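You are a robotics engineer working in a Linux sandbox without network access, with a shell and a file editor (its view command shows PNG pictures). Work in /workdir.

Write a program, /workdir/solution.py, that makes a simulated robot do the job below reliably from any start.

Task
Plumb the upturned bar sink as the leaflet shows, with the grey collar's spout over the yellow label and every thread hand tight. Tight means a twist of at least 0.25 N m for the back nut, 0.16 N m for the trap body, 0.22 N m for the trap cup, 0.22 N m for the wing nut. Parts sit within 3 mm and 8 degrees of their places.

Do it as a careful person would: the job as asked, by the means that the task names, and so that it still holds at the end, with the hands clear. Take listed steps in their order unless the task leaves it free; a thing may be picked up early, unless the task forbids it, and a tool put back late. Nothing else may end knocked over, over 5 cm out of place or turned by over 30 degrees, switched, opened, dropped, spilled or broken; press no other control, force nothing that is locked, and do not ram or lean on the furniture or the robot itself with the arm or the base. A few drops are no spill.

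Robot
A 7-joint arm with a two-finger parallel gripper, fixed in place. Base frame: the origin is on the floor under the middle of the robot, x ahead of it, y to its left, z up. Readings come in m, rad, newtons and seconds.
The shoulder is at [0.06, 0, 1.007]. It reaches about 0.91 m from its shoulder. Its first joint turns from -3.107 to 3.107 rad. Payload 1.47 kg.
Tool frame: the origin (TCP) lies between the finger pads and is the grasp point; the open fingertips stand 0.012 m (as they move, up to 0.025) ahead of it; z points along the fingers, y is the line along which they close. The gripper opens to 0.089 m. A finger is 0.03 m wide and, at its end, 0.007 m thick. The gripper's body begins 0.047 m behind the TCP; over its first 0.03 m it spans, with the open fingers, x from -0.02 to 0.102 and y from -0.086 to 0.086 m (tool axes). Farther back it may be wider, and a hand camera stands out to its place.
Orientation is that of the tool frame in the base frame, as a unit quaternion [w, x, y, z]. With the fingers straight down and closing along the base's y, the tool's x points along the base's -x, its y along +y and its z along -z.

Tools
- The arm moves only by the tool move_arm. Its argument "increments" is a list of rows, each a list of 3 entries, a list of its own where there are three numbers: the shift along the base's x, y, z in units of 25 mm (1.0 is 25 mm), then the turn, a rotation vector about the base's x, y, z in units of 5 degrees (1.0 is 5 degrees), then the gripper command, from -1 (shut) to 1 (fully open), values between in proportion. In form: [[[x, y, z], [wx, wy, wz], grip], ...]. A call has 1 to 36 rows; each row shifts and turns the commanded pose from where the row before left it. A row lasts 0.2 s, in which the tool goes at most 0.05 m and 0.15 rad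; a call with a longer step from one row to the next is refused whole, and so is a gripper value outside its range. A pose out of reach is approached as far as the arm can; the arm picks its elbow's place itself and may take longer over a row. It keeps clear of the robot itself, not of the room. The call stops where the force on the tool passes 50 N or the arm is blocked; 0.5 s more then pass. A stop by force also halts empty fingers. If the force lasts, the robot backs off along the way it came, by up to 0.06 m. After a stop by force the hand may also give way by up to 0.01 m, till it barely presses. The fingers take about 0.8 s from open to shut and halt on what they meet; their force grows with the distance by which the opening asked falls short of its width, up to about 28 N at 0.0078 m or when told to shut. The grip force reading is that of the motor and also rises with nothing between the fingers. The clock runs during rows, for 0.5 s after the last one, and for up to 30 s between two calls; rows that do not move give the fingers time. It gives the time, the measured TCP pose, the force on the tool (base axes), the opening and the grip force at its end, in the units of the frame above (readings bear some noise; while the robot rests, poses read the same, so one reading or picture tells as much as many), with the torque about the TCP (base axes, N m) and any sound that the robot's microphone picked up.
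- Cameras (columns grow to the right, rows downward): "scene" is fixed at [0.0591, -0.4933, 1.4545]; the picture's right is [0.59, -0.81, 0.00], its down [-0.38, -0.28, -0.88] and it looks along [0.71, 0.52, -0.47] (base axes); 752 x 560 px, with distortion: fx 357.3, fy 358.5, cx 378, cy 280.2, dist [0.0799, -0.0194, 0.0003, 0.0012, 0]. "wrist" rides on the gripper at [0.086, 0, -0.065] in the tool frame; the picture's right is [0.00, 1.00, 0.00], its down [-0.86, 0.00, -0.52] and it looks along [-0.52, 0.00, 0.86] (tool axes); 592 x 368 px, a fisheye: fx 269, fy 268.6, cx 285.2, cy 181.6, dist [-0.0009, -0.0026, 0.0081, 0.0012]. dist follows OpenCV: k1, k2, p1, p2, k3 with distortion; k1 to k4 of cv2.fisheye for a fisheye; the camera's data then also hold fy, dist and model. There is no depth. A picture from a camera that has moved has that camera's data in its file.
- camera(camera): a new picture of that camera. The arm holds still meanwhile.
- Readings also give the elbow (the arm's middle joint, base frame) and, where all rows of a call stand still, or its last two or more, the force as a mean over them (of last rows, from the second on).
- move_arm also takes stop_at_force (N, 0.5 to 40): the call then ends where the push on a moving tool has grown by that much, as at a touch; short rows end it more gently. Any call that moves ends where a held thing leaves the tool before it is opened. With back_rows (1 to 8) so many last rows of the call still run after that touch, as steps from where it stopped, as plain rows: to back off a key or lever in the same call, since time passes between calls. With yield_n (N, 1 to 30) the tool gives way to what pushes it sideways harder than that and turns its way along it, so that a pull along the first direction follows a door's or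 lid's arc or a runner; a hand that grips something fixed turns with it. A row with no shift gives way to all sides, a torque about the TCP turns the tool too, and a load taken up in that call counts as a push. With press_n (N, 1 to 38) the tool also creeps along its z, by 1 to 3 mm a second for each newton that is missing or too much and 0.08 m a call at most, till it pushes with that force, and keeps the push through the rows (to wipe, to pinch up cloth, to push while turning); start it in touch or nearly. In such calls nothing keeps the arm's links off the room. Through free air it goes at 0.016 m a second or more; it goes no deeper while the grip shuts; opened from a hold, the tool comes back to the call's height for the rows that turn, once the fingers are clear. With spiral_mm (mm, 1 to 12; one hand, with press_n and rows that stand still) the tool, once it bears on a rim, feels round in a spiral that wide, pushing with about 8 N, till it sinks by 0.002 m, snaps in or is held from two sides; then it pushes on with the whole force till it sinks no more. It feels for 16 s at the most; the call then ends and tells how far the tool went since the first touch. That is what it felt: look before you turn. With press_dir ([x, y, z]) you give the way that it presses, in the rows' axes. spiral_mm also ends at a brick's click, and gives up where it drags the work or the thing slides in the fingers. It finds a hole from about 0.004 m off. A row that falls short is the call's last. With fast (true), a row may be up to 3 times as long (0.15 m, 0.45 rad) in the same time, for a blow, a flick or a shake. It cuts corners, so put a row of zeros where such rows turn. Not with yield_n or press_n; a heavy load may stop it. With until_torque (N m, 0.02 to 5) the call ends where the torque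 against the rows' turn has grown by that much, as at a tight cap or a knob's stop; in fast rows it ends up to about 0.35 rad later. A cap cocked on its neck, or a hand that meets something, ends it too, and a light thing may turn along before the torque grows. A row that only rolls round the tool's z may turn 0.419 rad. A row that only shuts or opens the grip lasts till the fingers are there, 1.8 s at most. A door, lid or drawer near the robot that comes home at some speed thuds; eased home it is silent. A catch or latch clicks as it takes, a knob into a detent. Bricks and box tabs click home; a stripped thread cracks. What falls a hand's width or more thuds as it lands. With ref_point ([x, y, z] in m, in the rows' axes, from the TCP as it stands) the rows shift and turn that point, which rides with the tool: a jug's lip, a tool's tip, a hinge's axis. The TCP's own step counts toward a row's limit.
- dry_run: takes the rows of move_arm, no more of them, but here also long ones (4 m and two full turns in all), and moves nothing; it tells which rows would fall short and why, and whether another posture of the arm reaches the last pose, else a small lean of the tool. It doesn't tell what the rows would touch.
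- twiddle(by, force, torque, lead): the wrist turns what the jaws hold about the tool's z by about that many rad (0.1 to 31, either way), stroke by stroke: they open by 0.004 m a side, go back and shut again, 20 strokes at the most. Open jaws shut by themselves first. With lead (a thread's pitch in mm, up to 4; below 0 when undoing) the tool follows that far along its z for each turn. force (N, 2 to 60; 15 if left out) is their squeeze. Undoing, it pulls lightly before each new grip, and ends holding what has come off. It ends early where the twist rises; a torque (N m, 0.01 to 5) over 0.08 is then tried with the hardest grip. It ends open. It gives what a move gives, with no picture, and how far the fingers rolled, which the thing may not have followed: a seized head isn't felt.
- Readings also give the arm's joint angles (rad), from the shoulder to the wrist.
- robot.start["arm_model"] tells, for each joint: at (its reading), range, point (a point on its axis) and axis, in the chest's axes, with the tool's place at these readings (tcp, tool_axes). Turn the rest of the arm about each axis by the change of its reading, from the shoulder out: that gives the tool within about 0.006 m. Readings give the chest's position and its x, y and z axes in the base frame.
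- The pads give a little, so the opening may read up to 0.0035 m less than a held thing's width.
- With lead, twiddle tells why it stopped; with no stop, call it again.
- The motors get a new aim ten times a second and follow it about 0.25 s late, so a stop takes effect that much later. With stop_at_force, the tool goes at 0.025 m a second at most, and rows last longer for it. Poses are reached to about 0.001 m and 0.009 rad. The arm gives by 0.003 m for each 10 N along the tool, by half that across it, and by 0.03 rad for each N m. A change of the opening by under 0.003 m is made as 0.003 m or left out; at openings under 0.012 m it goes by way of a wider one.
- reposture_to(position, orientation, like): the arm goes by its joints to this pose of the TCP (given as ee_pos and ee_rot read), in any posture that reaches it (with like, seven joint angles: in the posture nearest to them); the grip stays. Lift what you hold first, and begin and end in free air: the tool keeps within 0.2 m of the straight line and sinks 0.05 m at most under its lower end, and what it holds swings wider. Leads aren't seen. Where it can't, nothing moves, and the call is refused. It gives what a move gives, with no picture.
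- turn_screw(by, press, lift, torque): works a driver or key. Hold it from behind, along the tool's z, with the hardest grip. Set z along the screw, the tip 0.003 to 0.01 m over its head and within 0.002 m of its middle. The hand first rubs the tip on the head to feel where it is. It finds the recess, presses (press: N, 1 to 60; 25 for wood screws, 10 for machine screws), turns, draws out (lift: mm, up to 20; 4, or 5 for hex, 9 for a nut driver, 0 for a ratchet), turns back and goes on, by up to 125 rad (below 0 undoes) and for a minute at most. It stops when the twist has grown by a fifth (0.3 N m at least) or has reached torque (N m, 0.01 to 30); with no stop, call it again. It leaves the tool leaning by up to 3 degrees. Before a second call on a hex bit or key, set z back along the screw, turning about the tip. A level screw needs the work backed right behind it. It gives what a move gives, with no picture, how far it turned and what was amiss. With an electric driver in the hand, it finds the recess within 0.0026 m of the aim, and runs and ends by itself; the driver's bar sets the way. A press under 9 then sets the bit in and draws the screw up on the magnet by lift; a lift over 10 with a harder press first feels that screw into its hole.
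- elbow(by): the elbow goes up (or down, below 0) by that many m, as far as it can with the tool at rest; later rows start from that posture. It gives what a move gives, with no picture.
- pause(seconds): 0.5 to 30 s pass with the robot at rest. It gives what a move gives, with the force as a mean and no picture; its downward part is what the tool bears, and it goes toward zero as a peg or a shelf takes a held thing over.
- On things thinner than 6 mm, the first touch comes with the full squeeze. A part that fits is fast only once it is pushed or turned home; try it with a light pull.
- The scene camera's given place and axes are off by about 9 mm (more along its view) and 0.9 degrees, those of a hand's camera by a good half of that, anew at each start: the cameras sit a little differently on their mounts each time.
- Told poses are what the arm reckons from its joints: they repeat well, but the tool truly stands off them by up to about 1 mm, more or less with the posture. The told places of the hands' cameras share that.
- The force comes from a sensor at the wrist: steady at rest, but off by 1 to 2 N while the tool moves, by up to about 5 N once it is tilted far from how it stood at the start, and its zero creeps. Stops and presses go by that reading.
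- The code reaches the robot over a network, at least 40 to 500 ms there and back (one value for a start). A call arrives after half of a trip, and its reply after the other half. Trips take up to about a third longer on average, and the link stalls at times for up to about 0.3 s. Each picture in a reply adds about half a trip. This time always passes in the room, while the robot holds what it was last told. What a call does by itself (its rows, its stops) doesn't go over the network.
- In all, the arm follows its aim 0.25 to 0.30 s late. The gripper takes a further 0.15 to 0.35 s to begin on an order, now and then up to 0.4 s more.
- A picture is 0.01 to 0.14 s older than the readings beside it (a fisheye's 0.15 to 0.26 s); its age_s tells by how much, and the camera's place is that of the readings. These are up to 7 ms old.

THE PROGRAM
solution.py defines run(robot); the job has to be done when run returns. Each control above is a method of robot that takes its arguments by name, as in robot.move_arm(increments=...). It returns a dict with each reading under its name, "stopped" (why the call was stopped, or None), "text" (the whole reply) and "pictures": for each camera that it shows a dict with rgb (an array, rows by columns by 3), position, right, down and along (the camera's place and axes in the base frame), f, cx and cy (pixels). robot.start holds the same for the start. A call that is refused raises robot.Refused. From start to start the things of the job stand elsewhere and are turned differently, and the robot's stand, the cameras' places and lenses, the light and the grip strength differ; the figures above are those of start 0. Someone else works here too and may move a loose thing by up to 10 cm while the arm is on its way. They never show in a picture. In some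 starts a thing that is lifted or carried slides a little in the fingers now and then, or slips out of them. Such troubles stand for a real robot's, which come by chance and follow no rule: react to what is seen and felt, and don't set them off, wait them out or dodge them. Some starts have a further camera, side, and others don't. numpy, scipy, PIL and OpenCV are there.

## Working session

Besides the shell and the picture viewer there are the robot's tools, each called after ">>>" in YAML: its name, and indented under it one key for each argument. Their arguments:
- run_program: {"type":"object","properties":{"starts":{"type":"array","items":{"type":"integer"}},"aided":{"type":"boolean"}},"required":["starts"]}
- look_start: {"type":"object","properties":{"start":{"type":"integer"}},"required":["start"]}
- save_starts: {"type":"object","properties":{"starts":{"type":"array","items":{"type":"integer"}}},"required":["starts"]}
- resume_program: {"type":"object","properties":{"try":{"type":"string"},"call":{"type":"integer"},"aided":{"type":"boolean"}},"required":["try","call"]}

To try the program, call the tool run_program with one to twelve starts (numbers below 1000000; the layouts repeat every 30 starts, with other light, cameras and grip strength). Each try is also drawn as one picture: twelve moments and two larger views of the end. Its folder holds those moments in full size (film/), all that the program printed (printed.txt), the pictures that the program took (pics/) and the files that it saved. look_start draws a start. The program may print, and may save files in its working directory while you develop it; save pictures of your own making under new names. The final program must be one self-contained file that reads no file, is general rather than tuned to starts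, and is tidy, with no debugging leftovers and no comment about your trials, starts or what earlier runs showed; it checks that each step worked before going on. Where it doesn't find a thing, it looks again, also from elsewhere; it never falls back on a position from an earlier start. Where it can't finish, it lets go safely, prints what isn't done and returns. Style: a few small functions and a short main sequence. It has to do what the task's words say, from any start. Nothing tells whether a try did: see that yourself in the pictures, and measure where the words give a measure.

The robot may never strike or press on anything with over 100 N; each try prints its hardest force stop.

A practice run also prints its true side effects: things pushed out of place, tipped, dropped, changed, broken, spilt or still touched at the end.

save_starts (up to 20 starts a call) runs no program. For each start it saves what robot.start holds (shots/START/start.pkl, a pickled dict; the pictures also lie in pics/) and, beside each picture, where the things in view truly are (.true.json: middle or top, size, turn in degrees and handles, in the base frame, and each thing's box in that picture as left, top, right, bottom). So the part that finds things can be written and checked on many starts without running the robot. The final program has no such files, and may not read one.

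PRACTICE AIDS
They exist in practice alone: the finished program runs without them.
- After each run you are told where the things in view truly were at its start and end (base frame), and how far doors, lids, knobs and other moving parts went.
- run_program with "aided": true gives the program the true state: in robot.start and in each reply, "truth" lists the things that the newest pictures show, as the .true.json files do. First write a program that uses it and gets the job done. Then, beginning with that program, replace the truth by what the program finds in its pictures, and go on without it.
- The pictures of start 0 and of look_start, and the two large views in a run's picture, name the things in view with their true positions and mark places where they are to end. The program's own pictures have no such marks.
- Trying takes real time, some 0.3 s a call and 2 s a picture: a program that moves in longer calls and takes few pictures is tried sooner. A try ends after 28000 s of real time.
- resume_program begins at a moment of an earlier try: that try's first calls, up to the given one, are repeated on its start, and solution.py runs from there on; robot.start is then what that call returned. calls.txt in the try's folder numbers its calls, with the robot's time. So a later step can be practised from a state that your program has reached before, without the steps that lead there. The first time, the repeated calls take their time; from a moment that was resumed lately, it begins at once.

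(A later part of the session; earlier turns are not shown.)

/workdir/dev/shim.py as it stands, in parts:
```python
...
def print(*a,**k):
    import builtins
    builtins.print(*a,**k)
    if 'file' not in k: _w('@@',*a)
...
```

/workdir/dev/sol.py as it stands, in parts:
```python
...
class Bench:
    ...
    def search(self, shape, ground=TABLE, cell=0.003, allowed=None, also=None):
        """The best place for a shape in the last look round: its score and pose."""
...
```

>>> run_program:
  starts: [90,91,94,102,108,110,115,117]
  aided: true

```text
start 90: the program ran to its end; ended at 392 s after 255 calls; force stops 0; side effects: none; picture: runs/032_start90/film.png
truly, at the start (base frame, m): bar sink middle [0.669, 0.109, 0.818], turned 85.0 degrees; black gasket middle [0.462, 0.439, 0.758], turned -86.0 degrees; overflow collar middle [0.688, 0.331, 0.749], turned -160.0 degrees; black gasket middle [0.467, 0.363, 0.758], turned -86.0 degrees; dip tube middle [0.599, -0.135, 0.777], turned 4.0 degrees; red seal middle [0.537, 0.445, 0.758], turned -86.0 degrees; blue washer middle [0.543, 0.369, 0.758], turned -86.0 degrees; clamp disc middle [0.66, -0.232, 0.744], turned -144.0 degrees; back nut middle [0.677, 0.454, 0.746], turned 168.0 degrees; trap body middle [0.706, -0.113, 0.765], turned 11.0 degrees; trap cup middle [0.507, -0.146, 0.768], turned 95.0 degrees; wing nut middle [0.483, -0.233, 0.75], turned 23.0 degrees
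truly, at the end (base frame, m): bar sink middle [0.669, 0.109, 0.818], turned 85.0 degrees; black gasket middle [0.462, 0.439, 0.758], turned -86.0 degrees; overflow collar middle [0.688, 0.331, 0.749], turned -160.0 degrees; black gasket middle [0.467, 0.363, 0.758], turned -86.0 degrees; dip tube middle [0.599, -0.135, 0.777], turned 4.0 degrees; red seal middle [0.537, 0.445, 0.758], turned -86.0 degrees; clamp disc middle [0.679, 0.218, 0.752], turned -22.0 degrees; back nut middle [0.677, 0.454, 0.746], turned 168.0 degrees; trap body middle [0.706, -0.113, 0.765], turned 11.0 degrees; trap cup middle [0.507, -0.146, 0.768], turned 95.0 degrees; wing nut middle [0.678, 0.219, 0.769], turned 110.0 degrees; seal rest middle [0.502, 0.404, 0.748], turned -86.0 degrees; waste leaflet middle [0.971, 0.126, 0.873], turned -104.0 degrees
t=124.6 n=88 fitted blue washer  bar sink [0.669, 0.109, 0.818] 85.0 0 | blue washer [0.679, 0.219, 0.746] -104.0 0
clamp disc: the hand did not get through (stopped in row 2: the held thing left the tool; the commanded pose is now the measured one)
t=231.6 n=164 fitted clamp disc  bar sink [0.669, 0.109, 0.818] 85.0 0 | clamp disc [0.679, 0.218, 0.752] -22.0 0
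Stopped: the fingers do not go astride its wings. Not done: wing nut, lower black gasket, overflow collar, upper black gasket, back nut, trap body, red seal, dip tube, trap cup

start 91: the program ran to its end; ended at 844 s after 585 calls; force stops 0; side effects: none; picture: runs/032_start91/film.png
truly, at the start (base frame, m): bar sink middle [0.474, 0.238, 0.818], turned -89.0 degrees; black gasket middle [0.402, 0.537, 0.758], turned -91.0 degrees; overflow collar middle [0.52, 0.653, 0.749], turned -38.0 degrees; black gasket middle [0.4, 0.461, 0.758], turned -91.0 degrees; dip tube middle [0.329, 0.042, 0.777], turned -28.0 degrees; red seal middle [0.478, 0.535, 0.758], turned -91.0 degrees; blue washer middle [0.476, 0.459, 0.758], turned -91.0 degrees; clamp disc middle [0.608, -0.094, 0.744], turned -147.0 degrees; back nut middle [0.41, 0.627, 0.746], turned -99.0 degrees; trap body middle [0.653, 0.155, 0.765], turned -93.0 degrees; trap cup middle [0.782, 0.008, 0.768], turned 150.0 degrees; wing nut middle [0.479, -0.048, 0.75], turned 82.0 degrees
truly, at the end (base frame, m): bar sink middle [0.473, 0.237, 0.818], turned -89.0 degrees; black gasket middle [0.473, 0.272, 0.865], turned -155.0 degrees; overflow collar middle [0.472, 0.285, 0.854], turned -89.0 degrees; black gasket middle [0.473, 0.272, 0.842], turned -151.0 degrees; dip tube middle [0.329, 0.042, 0.777], turned -28.0 degrees; red seal middle [0.478, 0.535, 0.758], turned -91.0 degrees; clamp disc middle [0.474, 0.127, 0.752], turned 134.0 degrees; back nut middle [0.472, 0.272, 0.874], turned 165.0 degrees; trap body middle [0.616, -0.186, 0.777], turned 114.0 degrees; trap cup middle [0.782, 0.008, 0.768], turned 150.0 degrees; wing nut middle [0.474, 0.127,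 0.767], turned -65.0 degrees
t=99.1 n=75 fitted blue washer  bar sink [0.474, 0.238, 0.818] -89.0 0 | blue washer [0.476, 0.128, 0.746] 90.0 0
t=137.6 n=105 fitted clamp disc  bar sink [0.474, 0.238, 0.818] -89.0 0 | clamp disc [0.475, 0.128, 0.752] 134.0 0
t=316.2 n=211 fitted wing nut  bar sink [0.473, 0.238, 0.818] -89.0 0 | wing nut [0.475, 0.128, 0.767] -65.0 0
t=365.7 n=247 fitted lower black gasket  bar sink [0.473, 0.238, 0.818] -89.0 0 | black gasket [0.402, 0.537, 0.758] -91.0 0 | black gasket [0.473, 0.272, 0.842] -150.0 0
t=447.7 n=301 fitted overflow collar  bar sink [0.473, 0.238, 0.818] -89.0 0 | overflow collar [0.473, 0.286, 0.854] -88.0 0
t=554.3 n=375 fitted upper black gasket  bar sink [0.473, 0.237, 0.818] -89.0 0 | black gasket [0.473, 0.272, 0.865] -154.0 0 | black gasket [0.473, 0.272, 0.842] -150.0 0
t=708.1 n=472 fitted back nut  bar sink [0.473, 0.237, 0.818] -89.0 0 | back nut [0.472, 0.272, 0.874] 165.0 0
trap body: it is not where it was seen
trap body: the hand finds no room to take it
trap body: it is not where it was seen
trap body: the hand finds no room to take it
Stopped: it could not be put on. Not done: trap body, red seal, dip tube, trap cup

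start 94: the program ran to its end; ended at 1049 s after 642 calls; force stops 0; side effects: none; picture: runs/032_start94/film.png
truly, at the start (base frame, m): bar sink middle [0.51, 0.199, 0.818], turned -88.0 degrees; black gasket middle [0.417, 0.499, 0.758], turned -97.0 degrees; overflow collar middle [0.456, 0.591, 0.749], turned -11.0 degrees; black gasket middle [0.408, 0.423, 0.758], turned -97.0 degrees; dip tube middle [0.637, -0.029, 0.777], turned -100.0 degrees; red seal middle [0.492, 0.49, 0.758], turned -97.0 degrees; blue washer middle [0.483, 0.414, 0.758], turned -97.0 degrees; clamp disc middle [0.69, 0.066, 0.744], turned -111.0 degrees; back nut middle [0.594, 0.494, 0.746], turned 178.0 degrees; trap body middle [0.472, -0.033, 0.765], turned 178.0 degrees; trap cup middle [0.374, -0.112, 0.768], turned -178.0 degrees; wing nut middle [0.586, -0.07, 0.75], turned 115.0 degrees
truly, at the end (base frame, m): bar sink middle [0.51, 0.199, 0.818], turned -88.0 degrees; black gasket middle [0.509, 0.234, 0.865], turned -145.0 degrees; overflow collar middle [0.506, 0.248, 0.854], turned -80.0 degrees; black gasket middle [0.51, 0.235, 0.842], turned -157.0 degrees; dip tube middle [0.637, -0.029, 0.777], turned -100.0 degrees; red seal middle [0.492, 0.49, 0.758], turned -97.0 degrees; clamp disc middle [0.514, 0.09, 0.752], turned 156.0 degrees; back nut middle [0.509, 0.234, 0.874], turned 96.0 degrees; trap body middle [0.525, -0.158, 0.777], turned 117.0 degrees; trap cup middle [0.374, -0.112, 0.768], turned -178.0 degrees; wing nut middle [0.514, 0.089, 0.767], turned -65.0 degrees
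t=118.9 n=80 fitted blue washer  bar sink [0.51, 0.199, 0.818] -88.0 0 | blue washer [0.514, 0.089, 0.746] 92.0 0
t=165.2 n=112 fitted clamp disc  bar sink [0.51, 0.199, 0.818] -88.0 0 | clamp disc [0.514, 0.09, 0.752] 156.0 0
t=416.4 n=249 fitted wing nut  bar sink [0.51, 0.199, 0.818] -88.0 0 | wing nut [0.514, 0.09, 0.767] -65.0 0
t=516.4 n=310 fitted lower black gasket  bar sink [0.51, 0.2, 0.818] -88.0 0 | black gasket [0.417, 0.499, 0.758] -97.0 0 | black gasket [0.51, 0.235, 0.842] -157.0 0
t=602.6 n=364 fitted overflow collar  bar sink [0.51, 0.2, 0.818] -88.0 0 | overflow collar [0.507, 0.249, 0.854] -79.0 0
t=662.5 n=402 fitted upper black gasket  bar sink [0.51, 0.2, 0.818] -88.0 0 | black gasket [0.51, 0.234, 0.865] -143.0 0 | black gasket [0.51, 0.235, 0.842] -157.0 0
back nut: the hand did not get through (stopped in row 2: the held thing left the tool; the commanded pose is now the measured one)
t=907.7 n=546 fitted back nut  bar sink [0.51, 0.199, 0.818] -88.0 0 | back nut [0.509, 0.234, 0.874] 96.0 0
trap body: it is not where it was seen
trap body: the hand finds no room to take it
trap body: it is not where it was seen
trap body: the hand finds no room to take it
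Stopped: it could not be put on. Not done: trap body, red seal, dip tube, trap cup

start 102: the program ran to its end; ended at 1140 s after 607 calls; force stops 0; side effects: none; picture: runs/032_start102/film.png
truly, at the start (base frame, m): bar sink middle [0.477, 0.195, 0.818], turned -90.0 degrees; black gasket middle [0.476, 0.499, 0.758], turned -86.0 degrees; overflow collar middle [0.662, 0.351, 0.749], turned -65.0 degrees; black gasket middle [0.482, 0.423, 0.758], turned -86.0 degrees; dip tube middle [0.62, 0.003, 0.777], turned 39.0 degrees; red seal middle [0.552, 0.505, 0.758], turned -86.0 degrees; blue washer middle [0.558, 0.429, 0.758], turned -86.0 degrees; clamp disc middle [0.65, 0.128, 0.744], turned -113.0 degrees; back nut middle [0.686, 0.226, 0.746], turned 24.0 degrees; trap body middle [0.521, -0.037, 0.765], turned -71.0 degrees; trap cup middle [0.465, -0.142, 0.768], turned 85.0 degrees; wing nut middle [0.536, -0.119, 0.75], turned 147.0 degrees; seal rest middle [0.517, 0.464, 0.748], turned -86.0 degrees
truly, at the end (base frame, m): bar sink middle [0.477, 0.195, 0.818], turned -90.0 degrees; black gasket middle [0.476, 0.23, 0.865], turned -154.0 degrees; overflow collar middle [0.477, 0.244, 0.854], turned -90.0 degrees; black gasket middle [0.478, 0.231, 0.842], turned -161.0 degrees; dip tube middle [0.62, 0.003, 0.777], turned 39.0 degrees; red seal middle [0.478, 0.231, 0.943], turned -149.0 degrees; clamp disc middle [0.476, 0.086, 0.752], turned 133.0 degrees; back nut middle [0.477, 0.23, 0.874], turned 87.0 degrees; trap body middle [0.461, 0.23, 0.92], turned 92.0 degrees; trap cup middle [0.465, -0.142, 0.768], turned 85.0 degrees; wing nut middle [0.477, 0.085, 0.767], turned -56.0 degrees; seal rest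 middle [0.517, 0.464, 0.748], turned -86.0 degrees; waste leaflet middle [0.842, 0.164, 0.873], turned -90.0 degrees
t=128.7 n=76 fitted blue washer  bar sink [0.477, 0.195, 0.818] -90.0 0 | blue washer [0.477, 0.085, 0.746] 88.0 0
clamp disc: the fingers did not close on it
t=236.7 n=139 fitted clamp disc  bar sink [0.477, 0.195, 0.818] -90.0 0 | clamp disc [0.477, 0.086, 0.752] 133.0 0
t=513.0 n=276 fitted wing nut  bar sink [0.477, 0.195, 0.818] -90.0 0 | wing nut [0.477, 0.085, 0.767] -56.0 0
t=622.1 n=337 fitted lower black gasket  bar sink [0.477, 0.195, 0.818] -90.0 0 | black gasket [0.476, 0.499, 0.758] -86.0 0 | black gasket [0.478, 0.231, 0.842] -161.0 0
t=669.6 n=364 fitted overflow collar  bar sink [0.477, 0.195, 0.818] -90.0 0 | overflow collar [0.477, 0.244, 0.854] -89.0 0
t=741.8 n=408 fitted upper black gasket  bar sink [0.477, 0.195, 0.818] -90.0 0 | black gasket [0.476, 0.23, 0.865] -153.0 0 | black gasket [0.478, 0.231, 0.842] -161.0 0
t=893.2 n=479 fitted back nut  bar sink [0.477, 0.195, 0.818] -90.0 0 | back nut [0.477, 0.23, 0.874] 87.0 0
t=1080.2 n=572 fitted trap body  bar sink [0.477, 0.195, 0.818] -90.0 0 | trap body [0.461, 0.23, 0.92] 92.0 0
Stopped: it does not go down to its seat. Not done: red seal, dip tube, trap cup

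start 108: the program ran to its end; ended at 839 s after 589 calls; force stops 0; side effects: trap body on the floor; picture: runs/032_start108/film.png
truly, at the start (base frame, m): bar sink middle [0.561, 0.159, 0.818], turned -90.0 degrees; black gasket middle [0.5, 0.438, 0.758], turned -90.0 degrees; overflow collar middle [0.664, 0.488, 0.749], turned -102.0 degrees; black gasket middle [0.5, 0.362, 0.758], turned -90.0 degrees; dip tube middle [0.813, -0.215, 0.777], turned 74.0 degrees; red seal middle [0.576, 0.438, 0.758], turned -90.0 degrees; blue washer middle [0.576, 0.362, 0.758], turned -90.0 degrees; clamp disc middle [0.752, 0.096, 0.744], turned -160.0 degrees; back nut middle [0.812, 0.415, 0.746], turned -77.0 degrees; trap body middle [0.589, -0.072, 0.765], turned -125.0 degrees; trap cup middle [0.678, -0.276, 0.768], turned 18.0 degrees; wing nut middle [0.763, -0.125, 0.75], turned -83.0 degrees
truly, at the end (base frame, m): bar sink middle [0.563, 0.161, 0.818], turned -89.0 degrees; black gasket middle [0.562, 0.197, 0.865], turned -158.0 degrees; overflow collar middle [0.562, 0.21, 0.854], turned -89.0 degrees; black gasket middle [0.563, 0.197, 0.842], turned -157.0 degrees; dip tube middle [0.813, -0.215, 0.777], turned 74.0 degrees; red seal middle [0.576, 0.438, 0.758], turned -90.0 degrees; clamp disc middle [0.563, 0.052, 0.752], turned 69.0 degrees; back nut middle [0.562, 0.196, 0.874], turned -149.0 degrees; trap body middle [0.413, -0.432, 0.777], turned 97.0 degrees; trap cup middle [0.678, -0.276, 0.768], turned 18.0 degrees; wing nut middle [0.564, 0.051, 0.767], turned -67.0 degrees
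blue washer: it does not go down over its place
t=168.7 n=134 fitted blue washer  bar sink [0.561, 0.159, 0.818] -90.0 0 | blue washer [0.56, 0.049, 0.746] 26.0 0
t=204.7 n=162 fitted clamp disc  bar sink [0.561, 0.159, 0.818] -90.0 0 | clamp disc [0.56, 0.05, 0.752] 68.0 0
t=382.1 n=273 fitted wing nut  bar sink [0.561, 0.159, 0.818] -90.0 0 | wing nut [0.561, 0.049, 0.767] -68.0 0
t=465.9 n=334 fitted lower black gasket  bar sink [0.561, 0.16, 0.818] -90.0 0 | black gasket [0.5, 0.438, 0.758] -90.0 0 | black gasket [0.562, 0.195, 0.842] -157.0 0
t=541.1 n=388 fitted overflow collar  bar sink [0.561, 0.16, 0.818] -90.0 0 | overflow collar [0.561, 0.208, 0.854] -89.0 0
t=625.4 n=453 fitted upper black gasket  bar sink [0.561, 0.16, 0.818] -90.0 0 | black gasket [0.561, 0.195, 0.866] -157.0 1 | black gasket [0.562, 0.195, 0.842] -157.0 0
t=789.0 n=558 fitted back nut  bar sink [0.56, 0.159, 0.818] -90.0 0 | back nut [0.56, 0.194, 0.874] -150.0 0
trap body: the hand did not get through (stopped in row 5: the arm was blocked; the commanded pose is now the measured one)
trap body: the hand did not get through (stopped in row 5: the arm was blocked; the commanded pose is now the measured one)
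trap body: the hand did not get through (stopped in row 5: the arm was blocked; the commanded pose is now the measured one)
trap body: the hand did not get through (stopped in row 4: the held thing left the tool; the commanded pose is now the measured one)
Stopped: it could not be put on. Not done: trap body, red seal, dip tube, trap cup

start 110: the program ran to its end; ended at 314 s after 237 calls; force stops 0; side effects: none; picture: runs/032_start110/film.png
truly, at the start (base frame, m): bar sink middle [0.511, 0.205, 0.818], turned -97.0 degrees; black gasket middle [0.464, 0.503, 0.758], turned -89.0 degrees; overflow collar middle [0.724, 0.416, 0.749], turned -27.0 degrees; black gasket middle [0.465, 0.427, 0.758], turned -89.0 degrees; dip tube middle [0.657, -0.031, 0.777], turned -168.0 degrees; red seal middle [0.54, 0.504, 0.758], turned -89.0 degrees; blue washer middle [0.541, 0.428, 0.758], turned -89.0 degrees; clamp disc middle [0.494, -0.187, 0.744], turned 118.0 degrees; back nut middle [0.639, 0.642, 0.746], turned 68.0 degrees; trap body middle [0.509, -0.04, 0.765], turned -11.0 degrees; trap cup middle [0.723, 0.174, 0.768], turned 79.0 degrees; wing nut middle [0.7, -0.088, 0.75], turned 8.0 degrees
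truly, at the end (base frame, m): bar sink middle [0.507, 0.205, 0.818], turned -98.0 degrees; black gasket middle [0.464, 0.503, 0.758], turned -89.0 degrees; overflow collar middle [0.724, 0.416, 0.749], turned -27.0 degrees; black gasket middle [0.465, 0.427, 0.758], turned -89.0 degrees; dip tube middle [0.657, -0.031, 0.777], turned -168.0 degrees; red seal middle [0.54, 0.504, 0.758], turned -89.0 degrees; blue washer middle [0.497, 0.12, 0.746], turned 91.0 degrees; clamp disc middle [0.492, 0.096, 0.752], turned -22.0 degrees; back nut middle [0.639, 0.642, 0.746], turned 68.0 degrees; trap body middle [0.509, -0.04, 0.765], turned -11.0 degrees; trap cup middle [0.723, 0.174, 0.768], turned 79.0 degrees; wing nut middle [0.493, 0.096, 0.774], turned 50.0 degrees; waste leaflet middle [0.897, 0.169, 0.873], turned -89.0 degrees; seal rest middle [0.502, 0.465, 0.748], turned -89.0 degrees
t=102.4 n=78 fitted blue washer  bar sink [0.51, 0.205, 0.818] -97.0 0 | blue washer [0.501, 0.119, 0.746] 91.0 0
clamp disc: it does not go down over its place
t=211.9 n=161 fitted clamp disc  bar sink [0.51, 0.205, 0.818] -97.0 0 | clamp disc [0.497, 0.095, 0.752] -21.0 9
Stopped: the fingers do not go astride its wings. Not done: wing nut, lower black gasket, overflow collar, upper black gasket, back nut, trap body, red seal, dip tube, trap cup

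start 115: the program ran to its end; ended at 384 s after 225 calls; force stops 0; side effects: none; picture: runs/032_start115/film.png
truly, at the start (base frame, m): bar sink middle [0.577, 0.195, 0.818], turned -90.0 degrees; black gasket middle [0.519, 0.479, 0.758], turned -70.0 degrees; overflow collar middle [0.775, 0.222, 0.749], turned 85.0 degrees; black gasket middle [0.545, 0.408, 0.758], turned -70.0 degrees; dip tube middle [0.75, 0.092, 0.777], turned 147.0 degrees; red seal middle [0.59, 0.505, 0.758], turned -70.0 degrees; blue washer middle [0.616, 0.433, 0.758], turned -70.0 degrees; clamp disc middle [0.525, -0.127, 0.744], turned -19.0 degrees; back nut middle [0.754, 0.366, 0.746], turned -127.0 degrees; trap body middle [0.715, -0.087, 0.765], turned 81.0 degrees; trap cup middle [0.5, -0.007, 0.768], turned 94.0 degrees; wing nut middle [0.588, -0.037, 0.75], turned 134.0 degrees
truly, at the end (base frame, m): bar sink middle [0.58, 0.195, 0.818], turned -91.0 degrees; black gasket middle [0.519, 0.479, 0.758], turned -70.0 degrees; overflow collar middle [0.775, 0.222, 0.749], turned 85.0 degrees; black gasket middle [0.545, 0.408, 0.758], turned -70.0 degrees; dip tube middle [0.75, 0.092, 0.777], turned 147.0 degrees; red seal middle [0.59, 0.505, 0.758], turned -70.0 degrees; blue washer middle [0.578, 0.086, 0.746], turned 93.0 degrees; clamp disc middle [0.578, 0.086, 0.752], turned -92.0 degrees; back nut middle [0.754, 0.366, 0.746], turned -127.0 degrees; trap body middle [0.715, -0.087, 0.765], turned 81.0 degrees; trap cup middle [0.5, -0.007, 0.768], turned 94.0 degrees; wing nut middle [0.578, 0.085, 0.767], turned 118.0 degrees; waste leaflet middle [0.963, 0.218, 0.873], turned -101.0 degrees; seal rest middle [0.568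, 0.456, 0.748], turned -70.0 degrees
t=123.9 n=84 fitted blue washer  bar sink [0.577, 0.195, 0.818] -90.0 0 | blue washer [0.577, 0.086, 0.746] 93.0 0
t=157.1 n=106 fitted clamp disc  bar sink [0.577, 0.195, 0.818] -90.0 0 | clamp disc [0.577, 0.085, 0.752] -94.0 0
Stopped: the fingers do not go astride its wings. Not done: wing nut, lower black gasket, overflow collar, upper black gasket, back nut, trap body, red seal, dip tube, trap cup

start 117: the program ran to its end; ended at 370 s after 196 calls; force stops 0; side effects: none; picture: runs/032_start117/film.png
truly, at the start (base frame, m): bar sink middle [0.537, 0.201, 0.818], turned -90.0 degrees; black gasket middle [0.488, 0.48, 0.758], turned -90.0 degrees; overflow collar middle [0.799, 0.404, 0.749], turned 12.0 degrees; black gasket middle [0.488, 0.404, 0.758], turned -90.0 degrees; dip tube middle [0.387, 0.011, 0.777], turned -35.0 degrees; red seal middle [0.564, 0.48, 0.758], turned -90.0 degrees; blue washer middle [0.564, 0.404, 0.758], turned -90.0 degrees; clamp disc middle [0.52, -0.063, 0.744], turned 81.0 degrees; back nut middle [0.684, 0.537, 0.746], turned 180.0 degrees; trap body middle [0.646, -0.075, 0.765], turned 109.0 degrees; trap cup middle [0.434, -0.087, 0.768], turned -31.0 degrees; wing nut middle [0.672, 0.014, 0.75], turned 80.0 degrees
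truly, at the end (base frame, m): bar sink middle [0.537, 0.201, 0.818], turned -90.0 degrees; black gasket middle [0.488, 0.48, 0.758], turned -90.0 degrees; overflow collar middle [0.799, 0.404, 0.749], turned 12.0 degrees; black gasket middle [0.488, 0.404, 0.758], turned -90.0 degrees; dip tube middle [0.387, 0.011, 0.777], turned -35.0 degrees; red seal middle [0.564, 0.48, 0.758], turned -90.0 degrees; blue washer middle [0.538, 0.092, 0.746], turned 95.0 degrees; clamp disc middle [0.537, 0.092, 0.752], turned -1.0 degrees; back nut middle [0.684, 0.537, 0.746], turned 180.0 degrees; trap body middle [0.646, -0.075, 0.765], turned 109.0 degrees; trap cup middle [0.434, -0.087, 0.768], turned -31.0 degrees; wing nut middle [0.537, 0.091, 0.768], turned -98.0 degrees; waste leaflet middle [0.852, 0.125, 0.873], turned -82.0 degrees; seal rest middle [0.526, 0.442, 0.748], turned -90.0 degrees
t=127.8 n=76 fitted blue washer  bar sink [0.537, 0.201, 0.818] -90.0 0 | blue washer [0.539, 0.092, 0.746] 95.0 0
t=166.6 n=99 fitted clamp disc  bar sink [0.537, 0.201, 0.818] -90.0 0 | clamp disc [0.538, 0.092, 0.752] -1.0 0
Stopped: the fingers do not go astride its wings. Not done: wing nut, lower black gasket, overflow collar, upper black gasket, back nut, trap body, red seal, dip tube, trap cup
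```

```bash
cd /workdir; cat > dev/lg.py <<'E'
# compact view of a log: lg.py run from to [grep-out regex]
import sys,re
run,a,b=sys.argv[1],int(sys.argv[2]),int(sys.argv[3]); skip=sys.argv[4] if len(sys.argv)>4 else None
n=0
for l in open(f'/workdir/runs/{run}/log.txt'):
    m=re.match(r'(\d+) ',l)
    if m: n=int(m.group(1))
    if a<=n<=b and not(skip and re.search(skip,l)):
        l=re.sub(r'^(\d+) [\d.]+ ',r'\1 ',l); l=l.replace(' mov','').replace(', ',' ').replace('stopped in row','row').replace('; the commanded pose is now the measured one','')
        l=re.sub(r'the force on the tool changed.*','force',l); l=re.sub(r'the torque.*','torque',l); l=re.sub(r'(?<![\d])0\.(\d)',r'.\1',l)
        print(l.rstrip()[:190])
E
python3 dev/lg.py 032_start117 99 200 'travel' | awk 'NR<=22 || /fork_again|##|STOP/' | head -90
```

```text
99 note camera
@@ t=166.6 n=99 fitted clamp disc  bar sink [.537 .201 .818] -90.0 0 | clamp disc [.538 .092 .752] -1.0 0
## fitted clamp disc  bar sink [.537 .201 .818] -90.0 0 | clamp disc [.538 .092 .752] -1.0 0
105 pick_up>pick_up camera
## locate wing nut score=.27 share=.61 at [.6721 .0148 .74  ] yaw 80.5 ERR [.1 .8 0. ] .5 tilt 0
106 pick_up>pick_up [.672 .0148 .7974] y1.40 t0 j-1.37 F[.3 -.3 .2] T-.01 o.0299 g.2
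107 pick_up>pick_up>feel [.6726 .015 .7695] y1.40 t0 j-1.37 F[.4 .0 .3] T-.02 o.0299 g.0
108 pick_up>pick_up>grip [.6723 .0149 .7698] y1.40 t0 j-1.37 F[1.1 -.1 1.6] T-.01 o.018 g23.9
109 pick_up camera
## took wing nut  at [.6722 .0148 .74  ] yaw 80.5 ERR [ .2  .8 -0. ] .5 tilt 0
114 line_up camera
## track sink share=.72 at [.5365 .2365 .74  ] yaw -89.5 ERR [-.5  .5  0. ] .5 tilt 0
118 line_up camera
## track sink share=.58 at [.5363 .2369 .74  ] yaw -89.6 ERR [-.7  .9  0. ] .4 tilt 0
## hold wing nut  at [.5378 .0921 .8192] yaw -55.2 ERR [-.2  .1  .2] -.2 tilt 0
## plan wing nut share=.33 shift=[-.59  .78  0.  ] at [.5368 .0921 .8192] yaw -55.2 ERR [-1.2  .1  .2] -.2 tilt 0
119 line_up [.5372 .0917 .8291] y-.96 t0 j1.14 F[.2 -.3 .2] T-.01 o.018 g23.9
120 line_up [.5373 .0917 .8105] y-.96 t0 j1.15 F[.4 .1 .3] T.0 o.018 g23.8
121 lower>feel [.537 .0915 .7941] y-.96 t0 j1.15 F[.6 -.2 .7] T-.01 o.018 g24.0 STOP row 10: force
122 roll press_n [.5368 .0916 .7938] y-2.17 t0 j2.29 F[-.6 .1 3.0] T.03 o.018 g25.0
123 let_go>grip [.5369 .0916 .793] y-2.17 t0 j2.29 F[.4 -.2 .4] T-.01 o.0299 g.1
124 tighten>fork_again [.5373 .0913 .8137] y-2.17 t0 j2.30 F[.5 -.1 .3] T-.02 o.0299 g.1
125 tighten>fork_again>roll [.5373 .0916 .8136] y.98 t0 j-.72 F[.3 -.3 .1] T-.02 o.0299 g.0
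126 tighten>fork_again [.5373 .0916 .8136] y.98 t0 j-.72 F[.5 -.1 .4] T-.02 o.0133 g.0
127 tighten>fork_again>feel [.5378 .0918 .8005] y.98 t0 j-.71 F[.3 .1 .4] T-.01 o.0133 g.1
## stroke wing nut turned=4.5 twist=.03
130 tighten>fork_again [.5382 .0924 .8137] y-2.83 t0 j2.90 F[.6 .0 .3] T.0 o.0133 g.0
131 tighten>fork_again>roll [.5378 .0923 .814] y.61 t0 j-.37 F[.1 -.3 .6] T-.01 o.0133 g.1
132 tighten>fork_again [.5378 .092 .8136] y.61 t0 j-.37 F[.3 .0 .3] T-.01 o.0133 g.1
133 tighten>fork_again>feel [.5372 .092 .8007] y.61 t0 j-.37 F[.3 .1 .5] T-.01 o.0133 g.0
## stroke wing nut turned=7.45 twist=.03
136 tighten>fork_again [.5376 .0918 .8137] y-2.85 t0 j2.90 F[.3 .2 -.4] T.0 o.0133 g.0
137 tighten>fork_again>roll [.5379 .0919 .8141] y.59 t1 j-.37 F[.2 .0 .0] T-.02 o.0133 g.0
138 tighten>fork_again [.5377 .0919 .814] y.59 t0 j-.37 F[-.1 .0 .2] T-.01 o.0133 g.1
139 tighten>fork_again>feel [.5375 .092 .8004] y.59 t0 j-.36 F[.2 -.3 .2] T-.01 o.0133 g.0
## stroke wing nut turned=10.4 twist=.04
142 tighten>fork_again [.5374 .0918 .8138] y-2.87 t0 j2.90 F[.6 .3 .3] T-.01 o.0133 g.0
143 tighten>fork_again>roll [.5376 .0915 .814] y.57 t0 j-.37 F[.2 .0 .0] T-.02 o.0133 g.0
144 tighten>fork_again [.5375 .0917 .8139] y.57 t0 j-.36 F[.0 .1 .0] T-.01 o.0133 g.0
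145 tighten>fork_again>feel [.5376 .0921 .8011] y.57 t0 j-.36 F[.1 .2 .2] T-.01 o.0133 g.1
## stroke wing nut turned=13.34 twist=.03
148 tighten>fork_again [.5373 .092 .8137] y-2.90 t0 j2.90 F[.2 .1 .2] T-.01 o.0133 g.1
149 tighten>fork_again>roll [.5374 .0923 .8139] y.54 t0 j-.36 F[.1 -.3 -.1] T-.01 o.0133 g.1
150 tighten>fork_again [.5376 .0921 .814] y.54 t0 j-.35 F[.1 .1 .1] T.0 o.0133 g.1
151 tighten>fork_again>feel [.5374 .092 .8011] y.54 t0 j-.35 F[-.2 .1 .2] T-.01 o.0133 g.0
## stroke wing nut turned=16.28 twist=.01
154 tighten>fork_again [.5377 .0916 .8142] y-2.93 t0 j2.90 F[.3 .6 .2] T-.02 o.0133 g.0
155 tighten>fork_again>roll [.5373 .0924 .8145] y.52 t0 j-.35 F[-.2 .2 .1] T-.01 o.0133 g.1
156 tighten>fork_again [.5377 .0917 .8138] y.52 t0 j-.34 F[.0 .1 -.1] T-.02 o.0133 g.0
157 tighten>fork_again>feel [.5379 .0917 .8005] y.52 t0 j-.35 F[.0 .0 .1] T-.02 o.0133 g.1
## stroke wing nut turned=19.21 twist=.02
160 tighten>fork_again [.5378 .0919 .8141] y-2.95 t0 j2.90 F[-.1 .0 .2] T-.02 o.0133 g.0
161 tighten>fork_again>roll [.5379 .0919 .8139] y.50 t0 j-.34 F[-.2 .0 .0] T-.02 o.0133 g.0
162 tighten>fork_again [.5379 .0921 .8138] y.50 t0 j-.34 F[-.2 .1 .2] T-.01 o.0133 g.0
163 tighten>fork_again>feel [.5377 .0923 .8013] y.50 t0 j-.34 F[-.3 .1 .2] T-.02 o.0133 g.1
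## stroke wing nut turned=22.13 twist=.02
166 tighten>fork_again [.5367 .0916 .8146] y-2.99 t0 j2.90 F[-.1 -.1 .3] T-.02 o.0133 g.0
167 tighten>fork_again>roll [.5372 .0926 .8142] y.46 t0 j-.32 F[.0 .2 .4] T-.02 o.0133 g.1
168 tighten>fork_again [.5377 .092 .8143] y.46 t0 j-.31 F[-.1 .1 .2] T-.02 o.0133 g.1
169 tighten>fork_again>feel [.5374 .0922 .8011] y.46 t0 j-.32 F[-.2 .0 .3] T-.02 o.0133 g.1
## stroke wing nut turned=25.02 twist=.03
172 tighten>fork_again [.5368 .0917 .8147] y-3.01 t0 j2.90 F[-.2 -.2 .0] T-.02 o.0133 g.1
173 tighten>fork_again>roll [.5382 .0922 .8145] y.43 t0 j-.30 F[-.2 .0 .2] T-.02 o.0133 g.0
174 tighten>fork_again [.538 .0921 .8145] y.43 t0 j-.29 F[-.2 .1 .2] T-.02 o.0133 g.1
175 tighten>fork_again>feel [.5376 .0921 .8011] y.43 t0 j-.30 F[-.2 .0 .3] T-.01 o.0133 g.0
## stroke wing nut turned=27.89 twist=.02
178 tighten>fork_again [.5377 .0927 .8144] y-3.03 t0 j2.90 F[.6 .0 .2] T-.01 o.0133 g.0
179 tighten>fork_again>roll [.5372 .0919 .8149] y.42 t0 j-.31 F[.0 .1 .2] T-.03 o.0133 g.0
180 tighten>fork_again [.5373 .0917 .8148] y.41 t0 j-.31 F[.0 .0 .1] T-.03 o.0133 g.1
181 tighten>fork_again>feel [.5376 .0917 .8016] y.41 t0 j-.32 F[.1 .0 .3] T-.02 o.0133 g.0
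## stroke wing nut turned=30.77 twist=.02
184 tighten>fork_again [.5373 .0923 .8143] y-3.04 t0 j2.88 F[-.1 .1 .1] T-.01 o.0133 g.0
185 tighten>fork_again>roll [.5376 .092 .8147] y.40 t0 j-.31 F[.2 -.2 .0] T-.02 o.0133 g.0
186 tighten>fork_again [.5376 .0923 .8147] y.39 t0 j-.30 F[-.2 .0 .0] T-.02 o.0133 g.0
187 tighten>fork_again>feel [.5376 .0923 .803] y.40 t0 j-.31 F[-.3 .0 .5] T-.03 o.0133 g.2 STOP row 5: force
188 tighten>fork_again [.5371 .0913 .8096] y.69 t0 j-.58 F[.0 .0 .0] T-.03 o.0133 g.0
189 tighten>fork_again>feel [.5366 .091 .8031] y.69 t0 j-.59 F[.2 -.2 .3] T-.02 o.0128 g.1 STOP row 4: force
190 tighten>fork_again [.5378 .0921 .8098] y.09 t0 j-.02 F[.0 .2 -.1] T-.01 o.0133 g.0
191 tighten>fork_again>feel [.5374 .092 .8031] y.09 t0 j-.03 F[-.4 .0 .8] T-.01 o.0133 g.0 STOP row 5: force
192 tighten>fork_again [.5362 .0917 .8095] y.99 t0 j-.86 F[.1 .0 -.2] T-.01 o.0133 g.2
193 tighten>fork_again>feel [.5365 .092 .803] y.99 t0 j-.86 F[-.3 .1 .8] T-.01 o.0133 g.2 STOP row 5: force
194 tighten>fork_again [.5365 .0918 .8086] y-.20 t0 j.27 F[-.1 .1 -.3] T-.02 o.0133 g.0
195 tighten>fork_again>feel [.5367 .0923 .803] y-.20 t0 j.26 F[-.1 .1 .6] T-.01 o.0133 g.1 STOP row 4: force
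```

```bash
cd /workdir; python3 dev/lg.py 032_start117 127 183 'fork_again|##' | head -12; python3 dev/lg.py 032_start102 408 480 'travel' | head -90
```

```text
128 tighten>stroke>roll [.5378 .0919 .8008] y-2.64 t0 j2.70 F[.2 -.1 .2] T.02 o.0136 g1.2
129 tighten>stroke>roll [.5378 .0918 .8008] y-2.83 t0 j2.88 F[.2 .0 .2] T.01 o.0136 g.4
134 tighten>stroke>roll [.5371 .0915 .8003] y-2.67 t0 j2.70 F[-.1 -.2 .4] T.02 o.0136 g.8
135 tighten>stroke>roll [.5371 .0916 .8003] y-2.85 t0 j2.88 F[.2 .2 .2] T.02 o.0136 g1.1
140 tighten>stroke>roll [.5374 .0917 .8006] y-2.68 t0 j2.71 F[.2 .3 -.9] T.02 o.0136 g.9
141 tighten>stroke>roll [.5373 .0917 .8011] y-2.87 t0 j2.88 F[-.2 .2 .3] T.03 o.0136 g.8
146 tighten>stroke>roll [.5372 .0921 .8007] y-2.69 t0 j2.69 F[.2 .0 .3] T.02 o.0136 g1.1
147 tighten>stroke>roll [.5373 .0921 .8006] y-2.90 t0 j2.88 F[-.1 -.1 .2] T.02 o.0136 g1.0
152 tighten>stroke>roll [.5372 .0915 .8008] y-2.71 t0 j2.68 F[.0 .1 .0] T.02 o.0136 g.5
153 tighten>stroke>roll [.5372 .0915 .8008] y-2.93 t0 j2.88 F[.1 -.1 .4] T.01 o.0136 g.8
158 tighten>stroke>roll [.537 .0919 .8007] y-2.74 t0 j2.69 F[-.1 -.3 .4] T.02 o.0136 g1.4
159 tighten>stroke>roll [.537 .0917 .8012] y-2.95 t0 j2.88 F[-.2 -.2 -.5] T.0 o.0136 g.9
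408 note camera
@@ t=741.8 n=408 fitted upper black gasket  bar sink [.477 .195 .818] -90.0 0 | black gasket [.476 .23 .865] -153.0 0 | black gasket [.478 .231 .842] -161.0 0
## fitted upper black gasket  bar sink [.477 .195 .818] -90.0 0 | black gasket [.476 .23 .865] -153.0 0 | black gasket [.478 .231 .842] -161.0 0
416 pick_up>pick_up camera
## locate back nut score=.47 share=.53 at [.6868 .225  .74  ] yaw .0 ERR [ .8 -1.   0. ] -24.0 tilt 0
417 pick_up>pick_up [.6874 .2244 .787] y-.66 t0 j1.00 F[-.1 .2 -.2] T-.02 o.0707 g.0
418 pick_up>pick_up>settle [.6869 .2255 .7849] y-.66 t0 j1.00 F[.1 .2 -.2] T-.02 o.0707 g.0
419 pick_up>pick_up>settle [.6859 .2249 .7858] y-.66 t0 j1.00 F[.1 .1 -.3] T-.01 o.0707 g.1
420 pick_up>pick_up>settle [.6868 .2255 .7858] y-.66 t0 j1.00 F[.0 .0 -.2] T-.02 o.0707 g.0
421 pick_up>pick_up>settle [.6868 .2255 .7859] y-.66 t0 j1.00 F[.1 .1 -.2] T-.01 o.0707 g.1
422 pick_up>pick_up>feel [.6873 .225 .7644] y-.66 t0 j1.00 F[.1 .2 -.2] T-.02 o.0707 g.1
423 pick_up>pick_up>grip [.6873 .225 .7647] y-.66 t0 j1.00 F[.3 .2 .2] T-.02 o.0559 g28.0
424 pick_up camera
## took back nut  at [.687  .2252 .74  ] yaw -.0 ERR [ 1.  -.8 -0. ] -24.0 tilt 0
431 line_up camera
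## track sink share=1.0 at [.477  .2299 .74  ] yaw -90.0 ERR [-0.  -.1  0. ] .0 tilt 0
## hold back nut  at [.4329 .2055 .9404] yaw 66.8 ERR [ .9  .5 -.6] -24.2 tilt 0
## plan back nut share=.4 shift=[ .62 -.03 -0.  ] at [.4334 .2058 .9404] yaw 66.8 ERR [ 1.4  .8 -.6] -24.2 tilt 0
432 line_up [.4778 .2308 .9455] y.51 t0 j.01 F[.1 .3 -.2] T-.02 o.0559 g27.9
433 line_up [.4767 .2303 .9271] y.51 t0 j.01 F[.0 .1 -.2] T-.01 o.0559 g27.9
434 line_up>settle [.4777 .2296 .9287] y.51 t0 j.01 F[.1 .1 -.5] T-.02 o.0559 g28.3
435 line_up>settle [.4773 .2305 .9272] y.51 t0 j.01 F[.0 .0 -.4] T-.02 o.0559 g28.0
436 lower>feel [.4773 .2306 .8995] y.51 t0 j.02 F[.1 .1 .2] T-.01 o.0559 g27.8 STOP row 16: force
437 roll press_n [.4773 .2294 .8991] y-.69 t0 j1.21 F[-3.8 -2.3 4.5] T.03 o.0559 g28.1
438 let_go>grip [.4772 .2293 .8991] y-.69 t0 j1.21 F[.2 .2 -.1] T-.01 o.0707 g.0
439 tighten>grip_again>grip [.4772 .2293 .8991] y-.69 t0 j1.21 F[.2 .3 -.2] T-.01 o.0681 g.2
440 tighten>grip_again>roll [.4771 .2305 .8972] y-2.86 t0 j-2.89 F[.0 .2 -.3] T-.01 o.0681 g.0
441 tighten>grip_again [.477 .2312 .8976] y-2.87 t0 j-2.88 F[-.1 .2 -.1] T-.01 o.0681 g.1
442 tighten>grip_again>settle [.4778 .2302 .8982] y-2.87 t0 j-2.88 F[.1 .4 -.3] T-.01 o.0681 g.1
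443 tighten>grip_again>settle [.4765 .2303 .8992] y-2.87 t0 j-2.88 F[.0 .3 -.1] T-.01 o.0681 g.1
444 tighten>grip_again>settle [.4766 .2302 .8991] y-2.87 t0 j-2.88 F[.1 .4 -.2] T.0 o.0681 g.1
445 tighten>grip_again>settle [.4773 .2307 .8984] y-2.87 t0 j-2.88 F[-.1 .3 -.2] T-.01 o.0681 g.0
446 tighten>grip_again>grip [.4774 .2303 .8985] y-2.86 t0 j-2.88 F[.1 .2 -.2] T-.03 o.0555 g26.8
447 tighten>stroke>roll [.4768 .2309 .8964] y-2.36 t0 j2.88 F[-1.9 2.1 -.2] T.03 o.0555 g26.7
## stroke back nut turned=6.95 twist=.04
448 tighten>grip_again>grip [.477 .2307 .8964] y-2.36 t0 j2.88 F[.0 .2 -.2] T-.02 o.0684 g.0
449 tighten>grip_again>roll [.4769 .2305 .8963] y-2.86 t0 j-2.87 F[.1 .2 -.4] T-.01 o.0684 g.0
450 tighten>grip_again [.4768 .2305 .8963] y-2.87 t0 j-2.87 F[-.2 .2 -.3] T-.01 o.0684 g.1
451 tighten>grip_again>grip [.4768 .2304 .8964] y-2.87 t0 j-2.87 F[-.1 -.1 .0] T-.01 o.0555 g27.4
452 tighten>stroke>roll [.4768 .2307 .8942] y-2.36 t0 j2.87 F[-1.6 2.2 -.4] T.02 o.0555 g27.7
## stroke back nut turned=12.69 twist=.03
453 tighten>grip_again>grip [.4768 .2307 .8942] y-2.36 t0 j2.87 F[.1 .2 -.3] T-.02 o.0688 g.0
454 tighten>grip_again>roll [.4773 .2303 .894] y-2.86 t0 j-2.87 F[.0 .3 -.2] T-.01 o.0688 g.1
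455 tighten>grip_again [.4773 .2303 .894] y-2.87 t0 j-2.87 F[.0 .3 -.3] T-.01 o.0688 g.0
456 tighten>grip_again>grip [.4773 .2304 .8942] y-2.87 t0 j-2.87 F[-.2 .6 .1] T-.01 o.0555 g28.4
457 tighten>stroke>roll [.476 .2305 .8928] y-.39 t0 j.90 F[-3.5 -.1 2.7] T.03 o.0555 g27.8
458 tighten>stroke>roll [.4769 .2307 .8922] y-2.38 t1 j2.90 F[-.9 1.3 -.2] T.02 o.0555 g27.7
## stroke back nut turned=18.46 twist=.03
459 tighten>grip_again>grip [.4771 .2306 .8923] y-2.38 t0 j2.90 F[-.1 .3 -.3] T.0 o.0688 g.2
460 tighten>grip_again>roll [.4772 .2303 .8925] y-2.86 t0 j-2.87 F[.1 -.3 -.3] T.0 o.0688 g.1
461 tighten>grip_again [.4773 .2303 .8924] y-2.87 t0 j-2.87 F[-.1 .3 -.3] T.0 o.0688 g.1
462 tighten>grip_again>grip [.4773 .2304 .8926] y-2.87 t0 j-2.87 F[-.2 .4 .1] T.0 o.0559 g27.8
463 tighten>stroke>roll [.4773 .2303 .8926] y-3.02 t0 j-2.71 F[-.1 .5 -.3] T-.09 o.0559 g28.3 STOP row 3: torque
464 tighten>stroke>roll [.4773 .2303 .8926] y-3.05 t0 j-2.69 F[.0 .0 -.2] T.06 o.0559 g27.8
465 tighten>stroke>roll [.4773 .2302 .8925] y-3.08 t0 j-2.66 F[.0 -.1 -.1] T.06 o.0559 g28.3
466 tighten>stroke>roll [.4773 .2302 .8925] y-3.11 t0 j-2.63 F[.0 -.1 -.1] T.09 o.0559 g27.7
467 tighten>stroke>roll [.4773 .2302 .8925] y-3.14 t0 j-2.60 F[-.1 .2 -.1] T.08 o.0559 g27.8
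468 tighten>stroke>roll [.4773 .2302 .8925] y3.11 t0 j-2.57 F[.0 -.1 .0] T.08 o.0559 g28.3
469 tighten>stroke>roll [.4775 .2302 .8924] y3.08 t0 j-2.54 F[-.1 -.2 -.2] T.11 o.0559 g28.4
470 tighten>stroke>roll [.4775 .2302 .8924] y3.06 t0 j-2.51 F[.2 -.2 -.1] T.16 o.0559 g28.2
471 tighten>stroke>roll [.4775 .2302 .8924] y3.03 t0 j-2.48 F[.2 .1 -.1] T.28 o.0555 g28.3
472 tighten>stroke>roll [.4775 .2302 .8924] y3.00 t0 j-2.45 F[.0 .1 .0] T.16 o.0555 g27.4
473 tighten>stroke>roll [.4775 .2301 .8924] y2.97 t0 j-2.42 F[-.4 -.1 .0] T.16 o.0551 g27.0
474 tighten>stroke>roll [.4775 .2301 .8924] y2.94 t0 j-2.39 F[-.2 -.1 .0] T.06 o.0551 g26.4
475 tighten>stroke>roll [.4775 .2301 .8925] y2.90 t0 j-2.35 F[-.3 .0 -.1] T-.08 o.0548 g25.9
476 tighten>stroke>roll [.4775 .23 .8925] y2.87 t0 j-2.33 F[-.3 .0 -.2] T-.08 o.0544 g24.9
477 tighten>stroke>roll [.4775 .23 .8925] y2.85 t0 j-2.31 F[-.1 -.2 -.1] T.41 o.0544 g24.8
## stroke back nut turned=19.02 twist=.41
478 tighten>grip [.4776 .23 .8925] y2.84 t0 j-2.29 F[-.1 .1 -.2] T-.01 o.0696 g.0
479 note camera
@@ t=893.2 n=479 fitted back nut  bar sink [.477 .195 .818] -90.0 0 | back nut [.477 .23 .874] 87.0 0
## fitted back nut  bar sink [.477 .195 .818] -90.0 0 | back nut [.477 .23 .874] 87.0 0
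```

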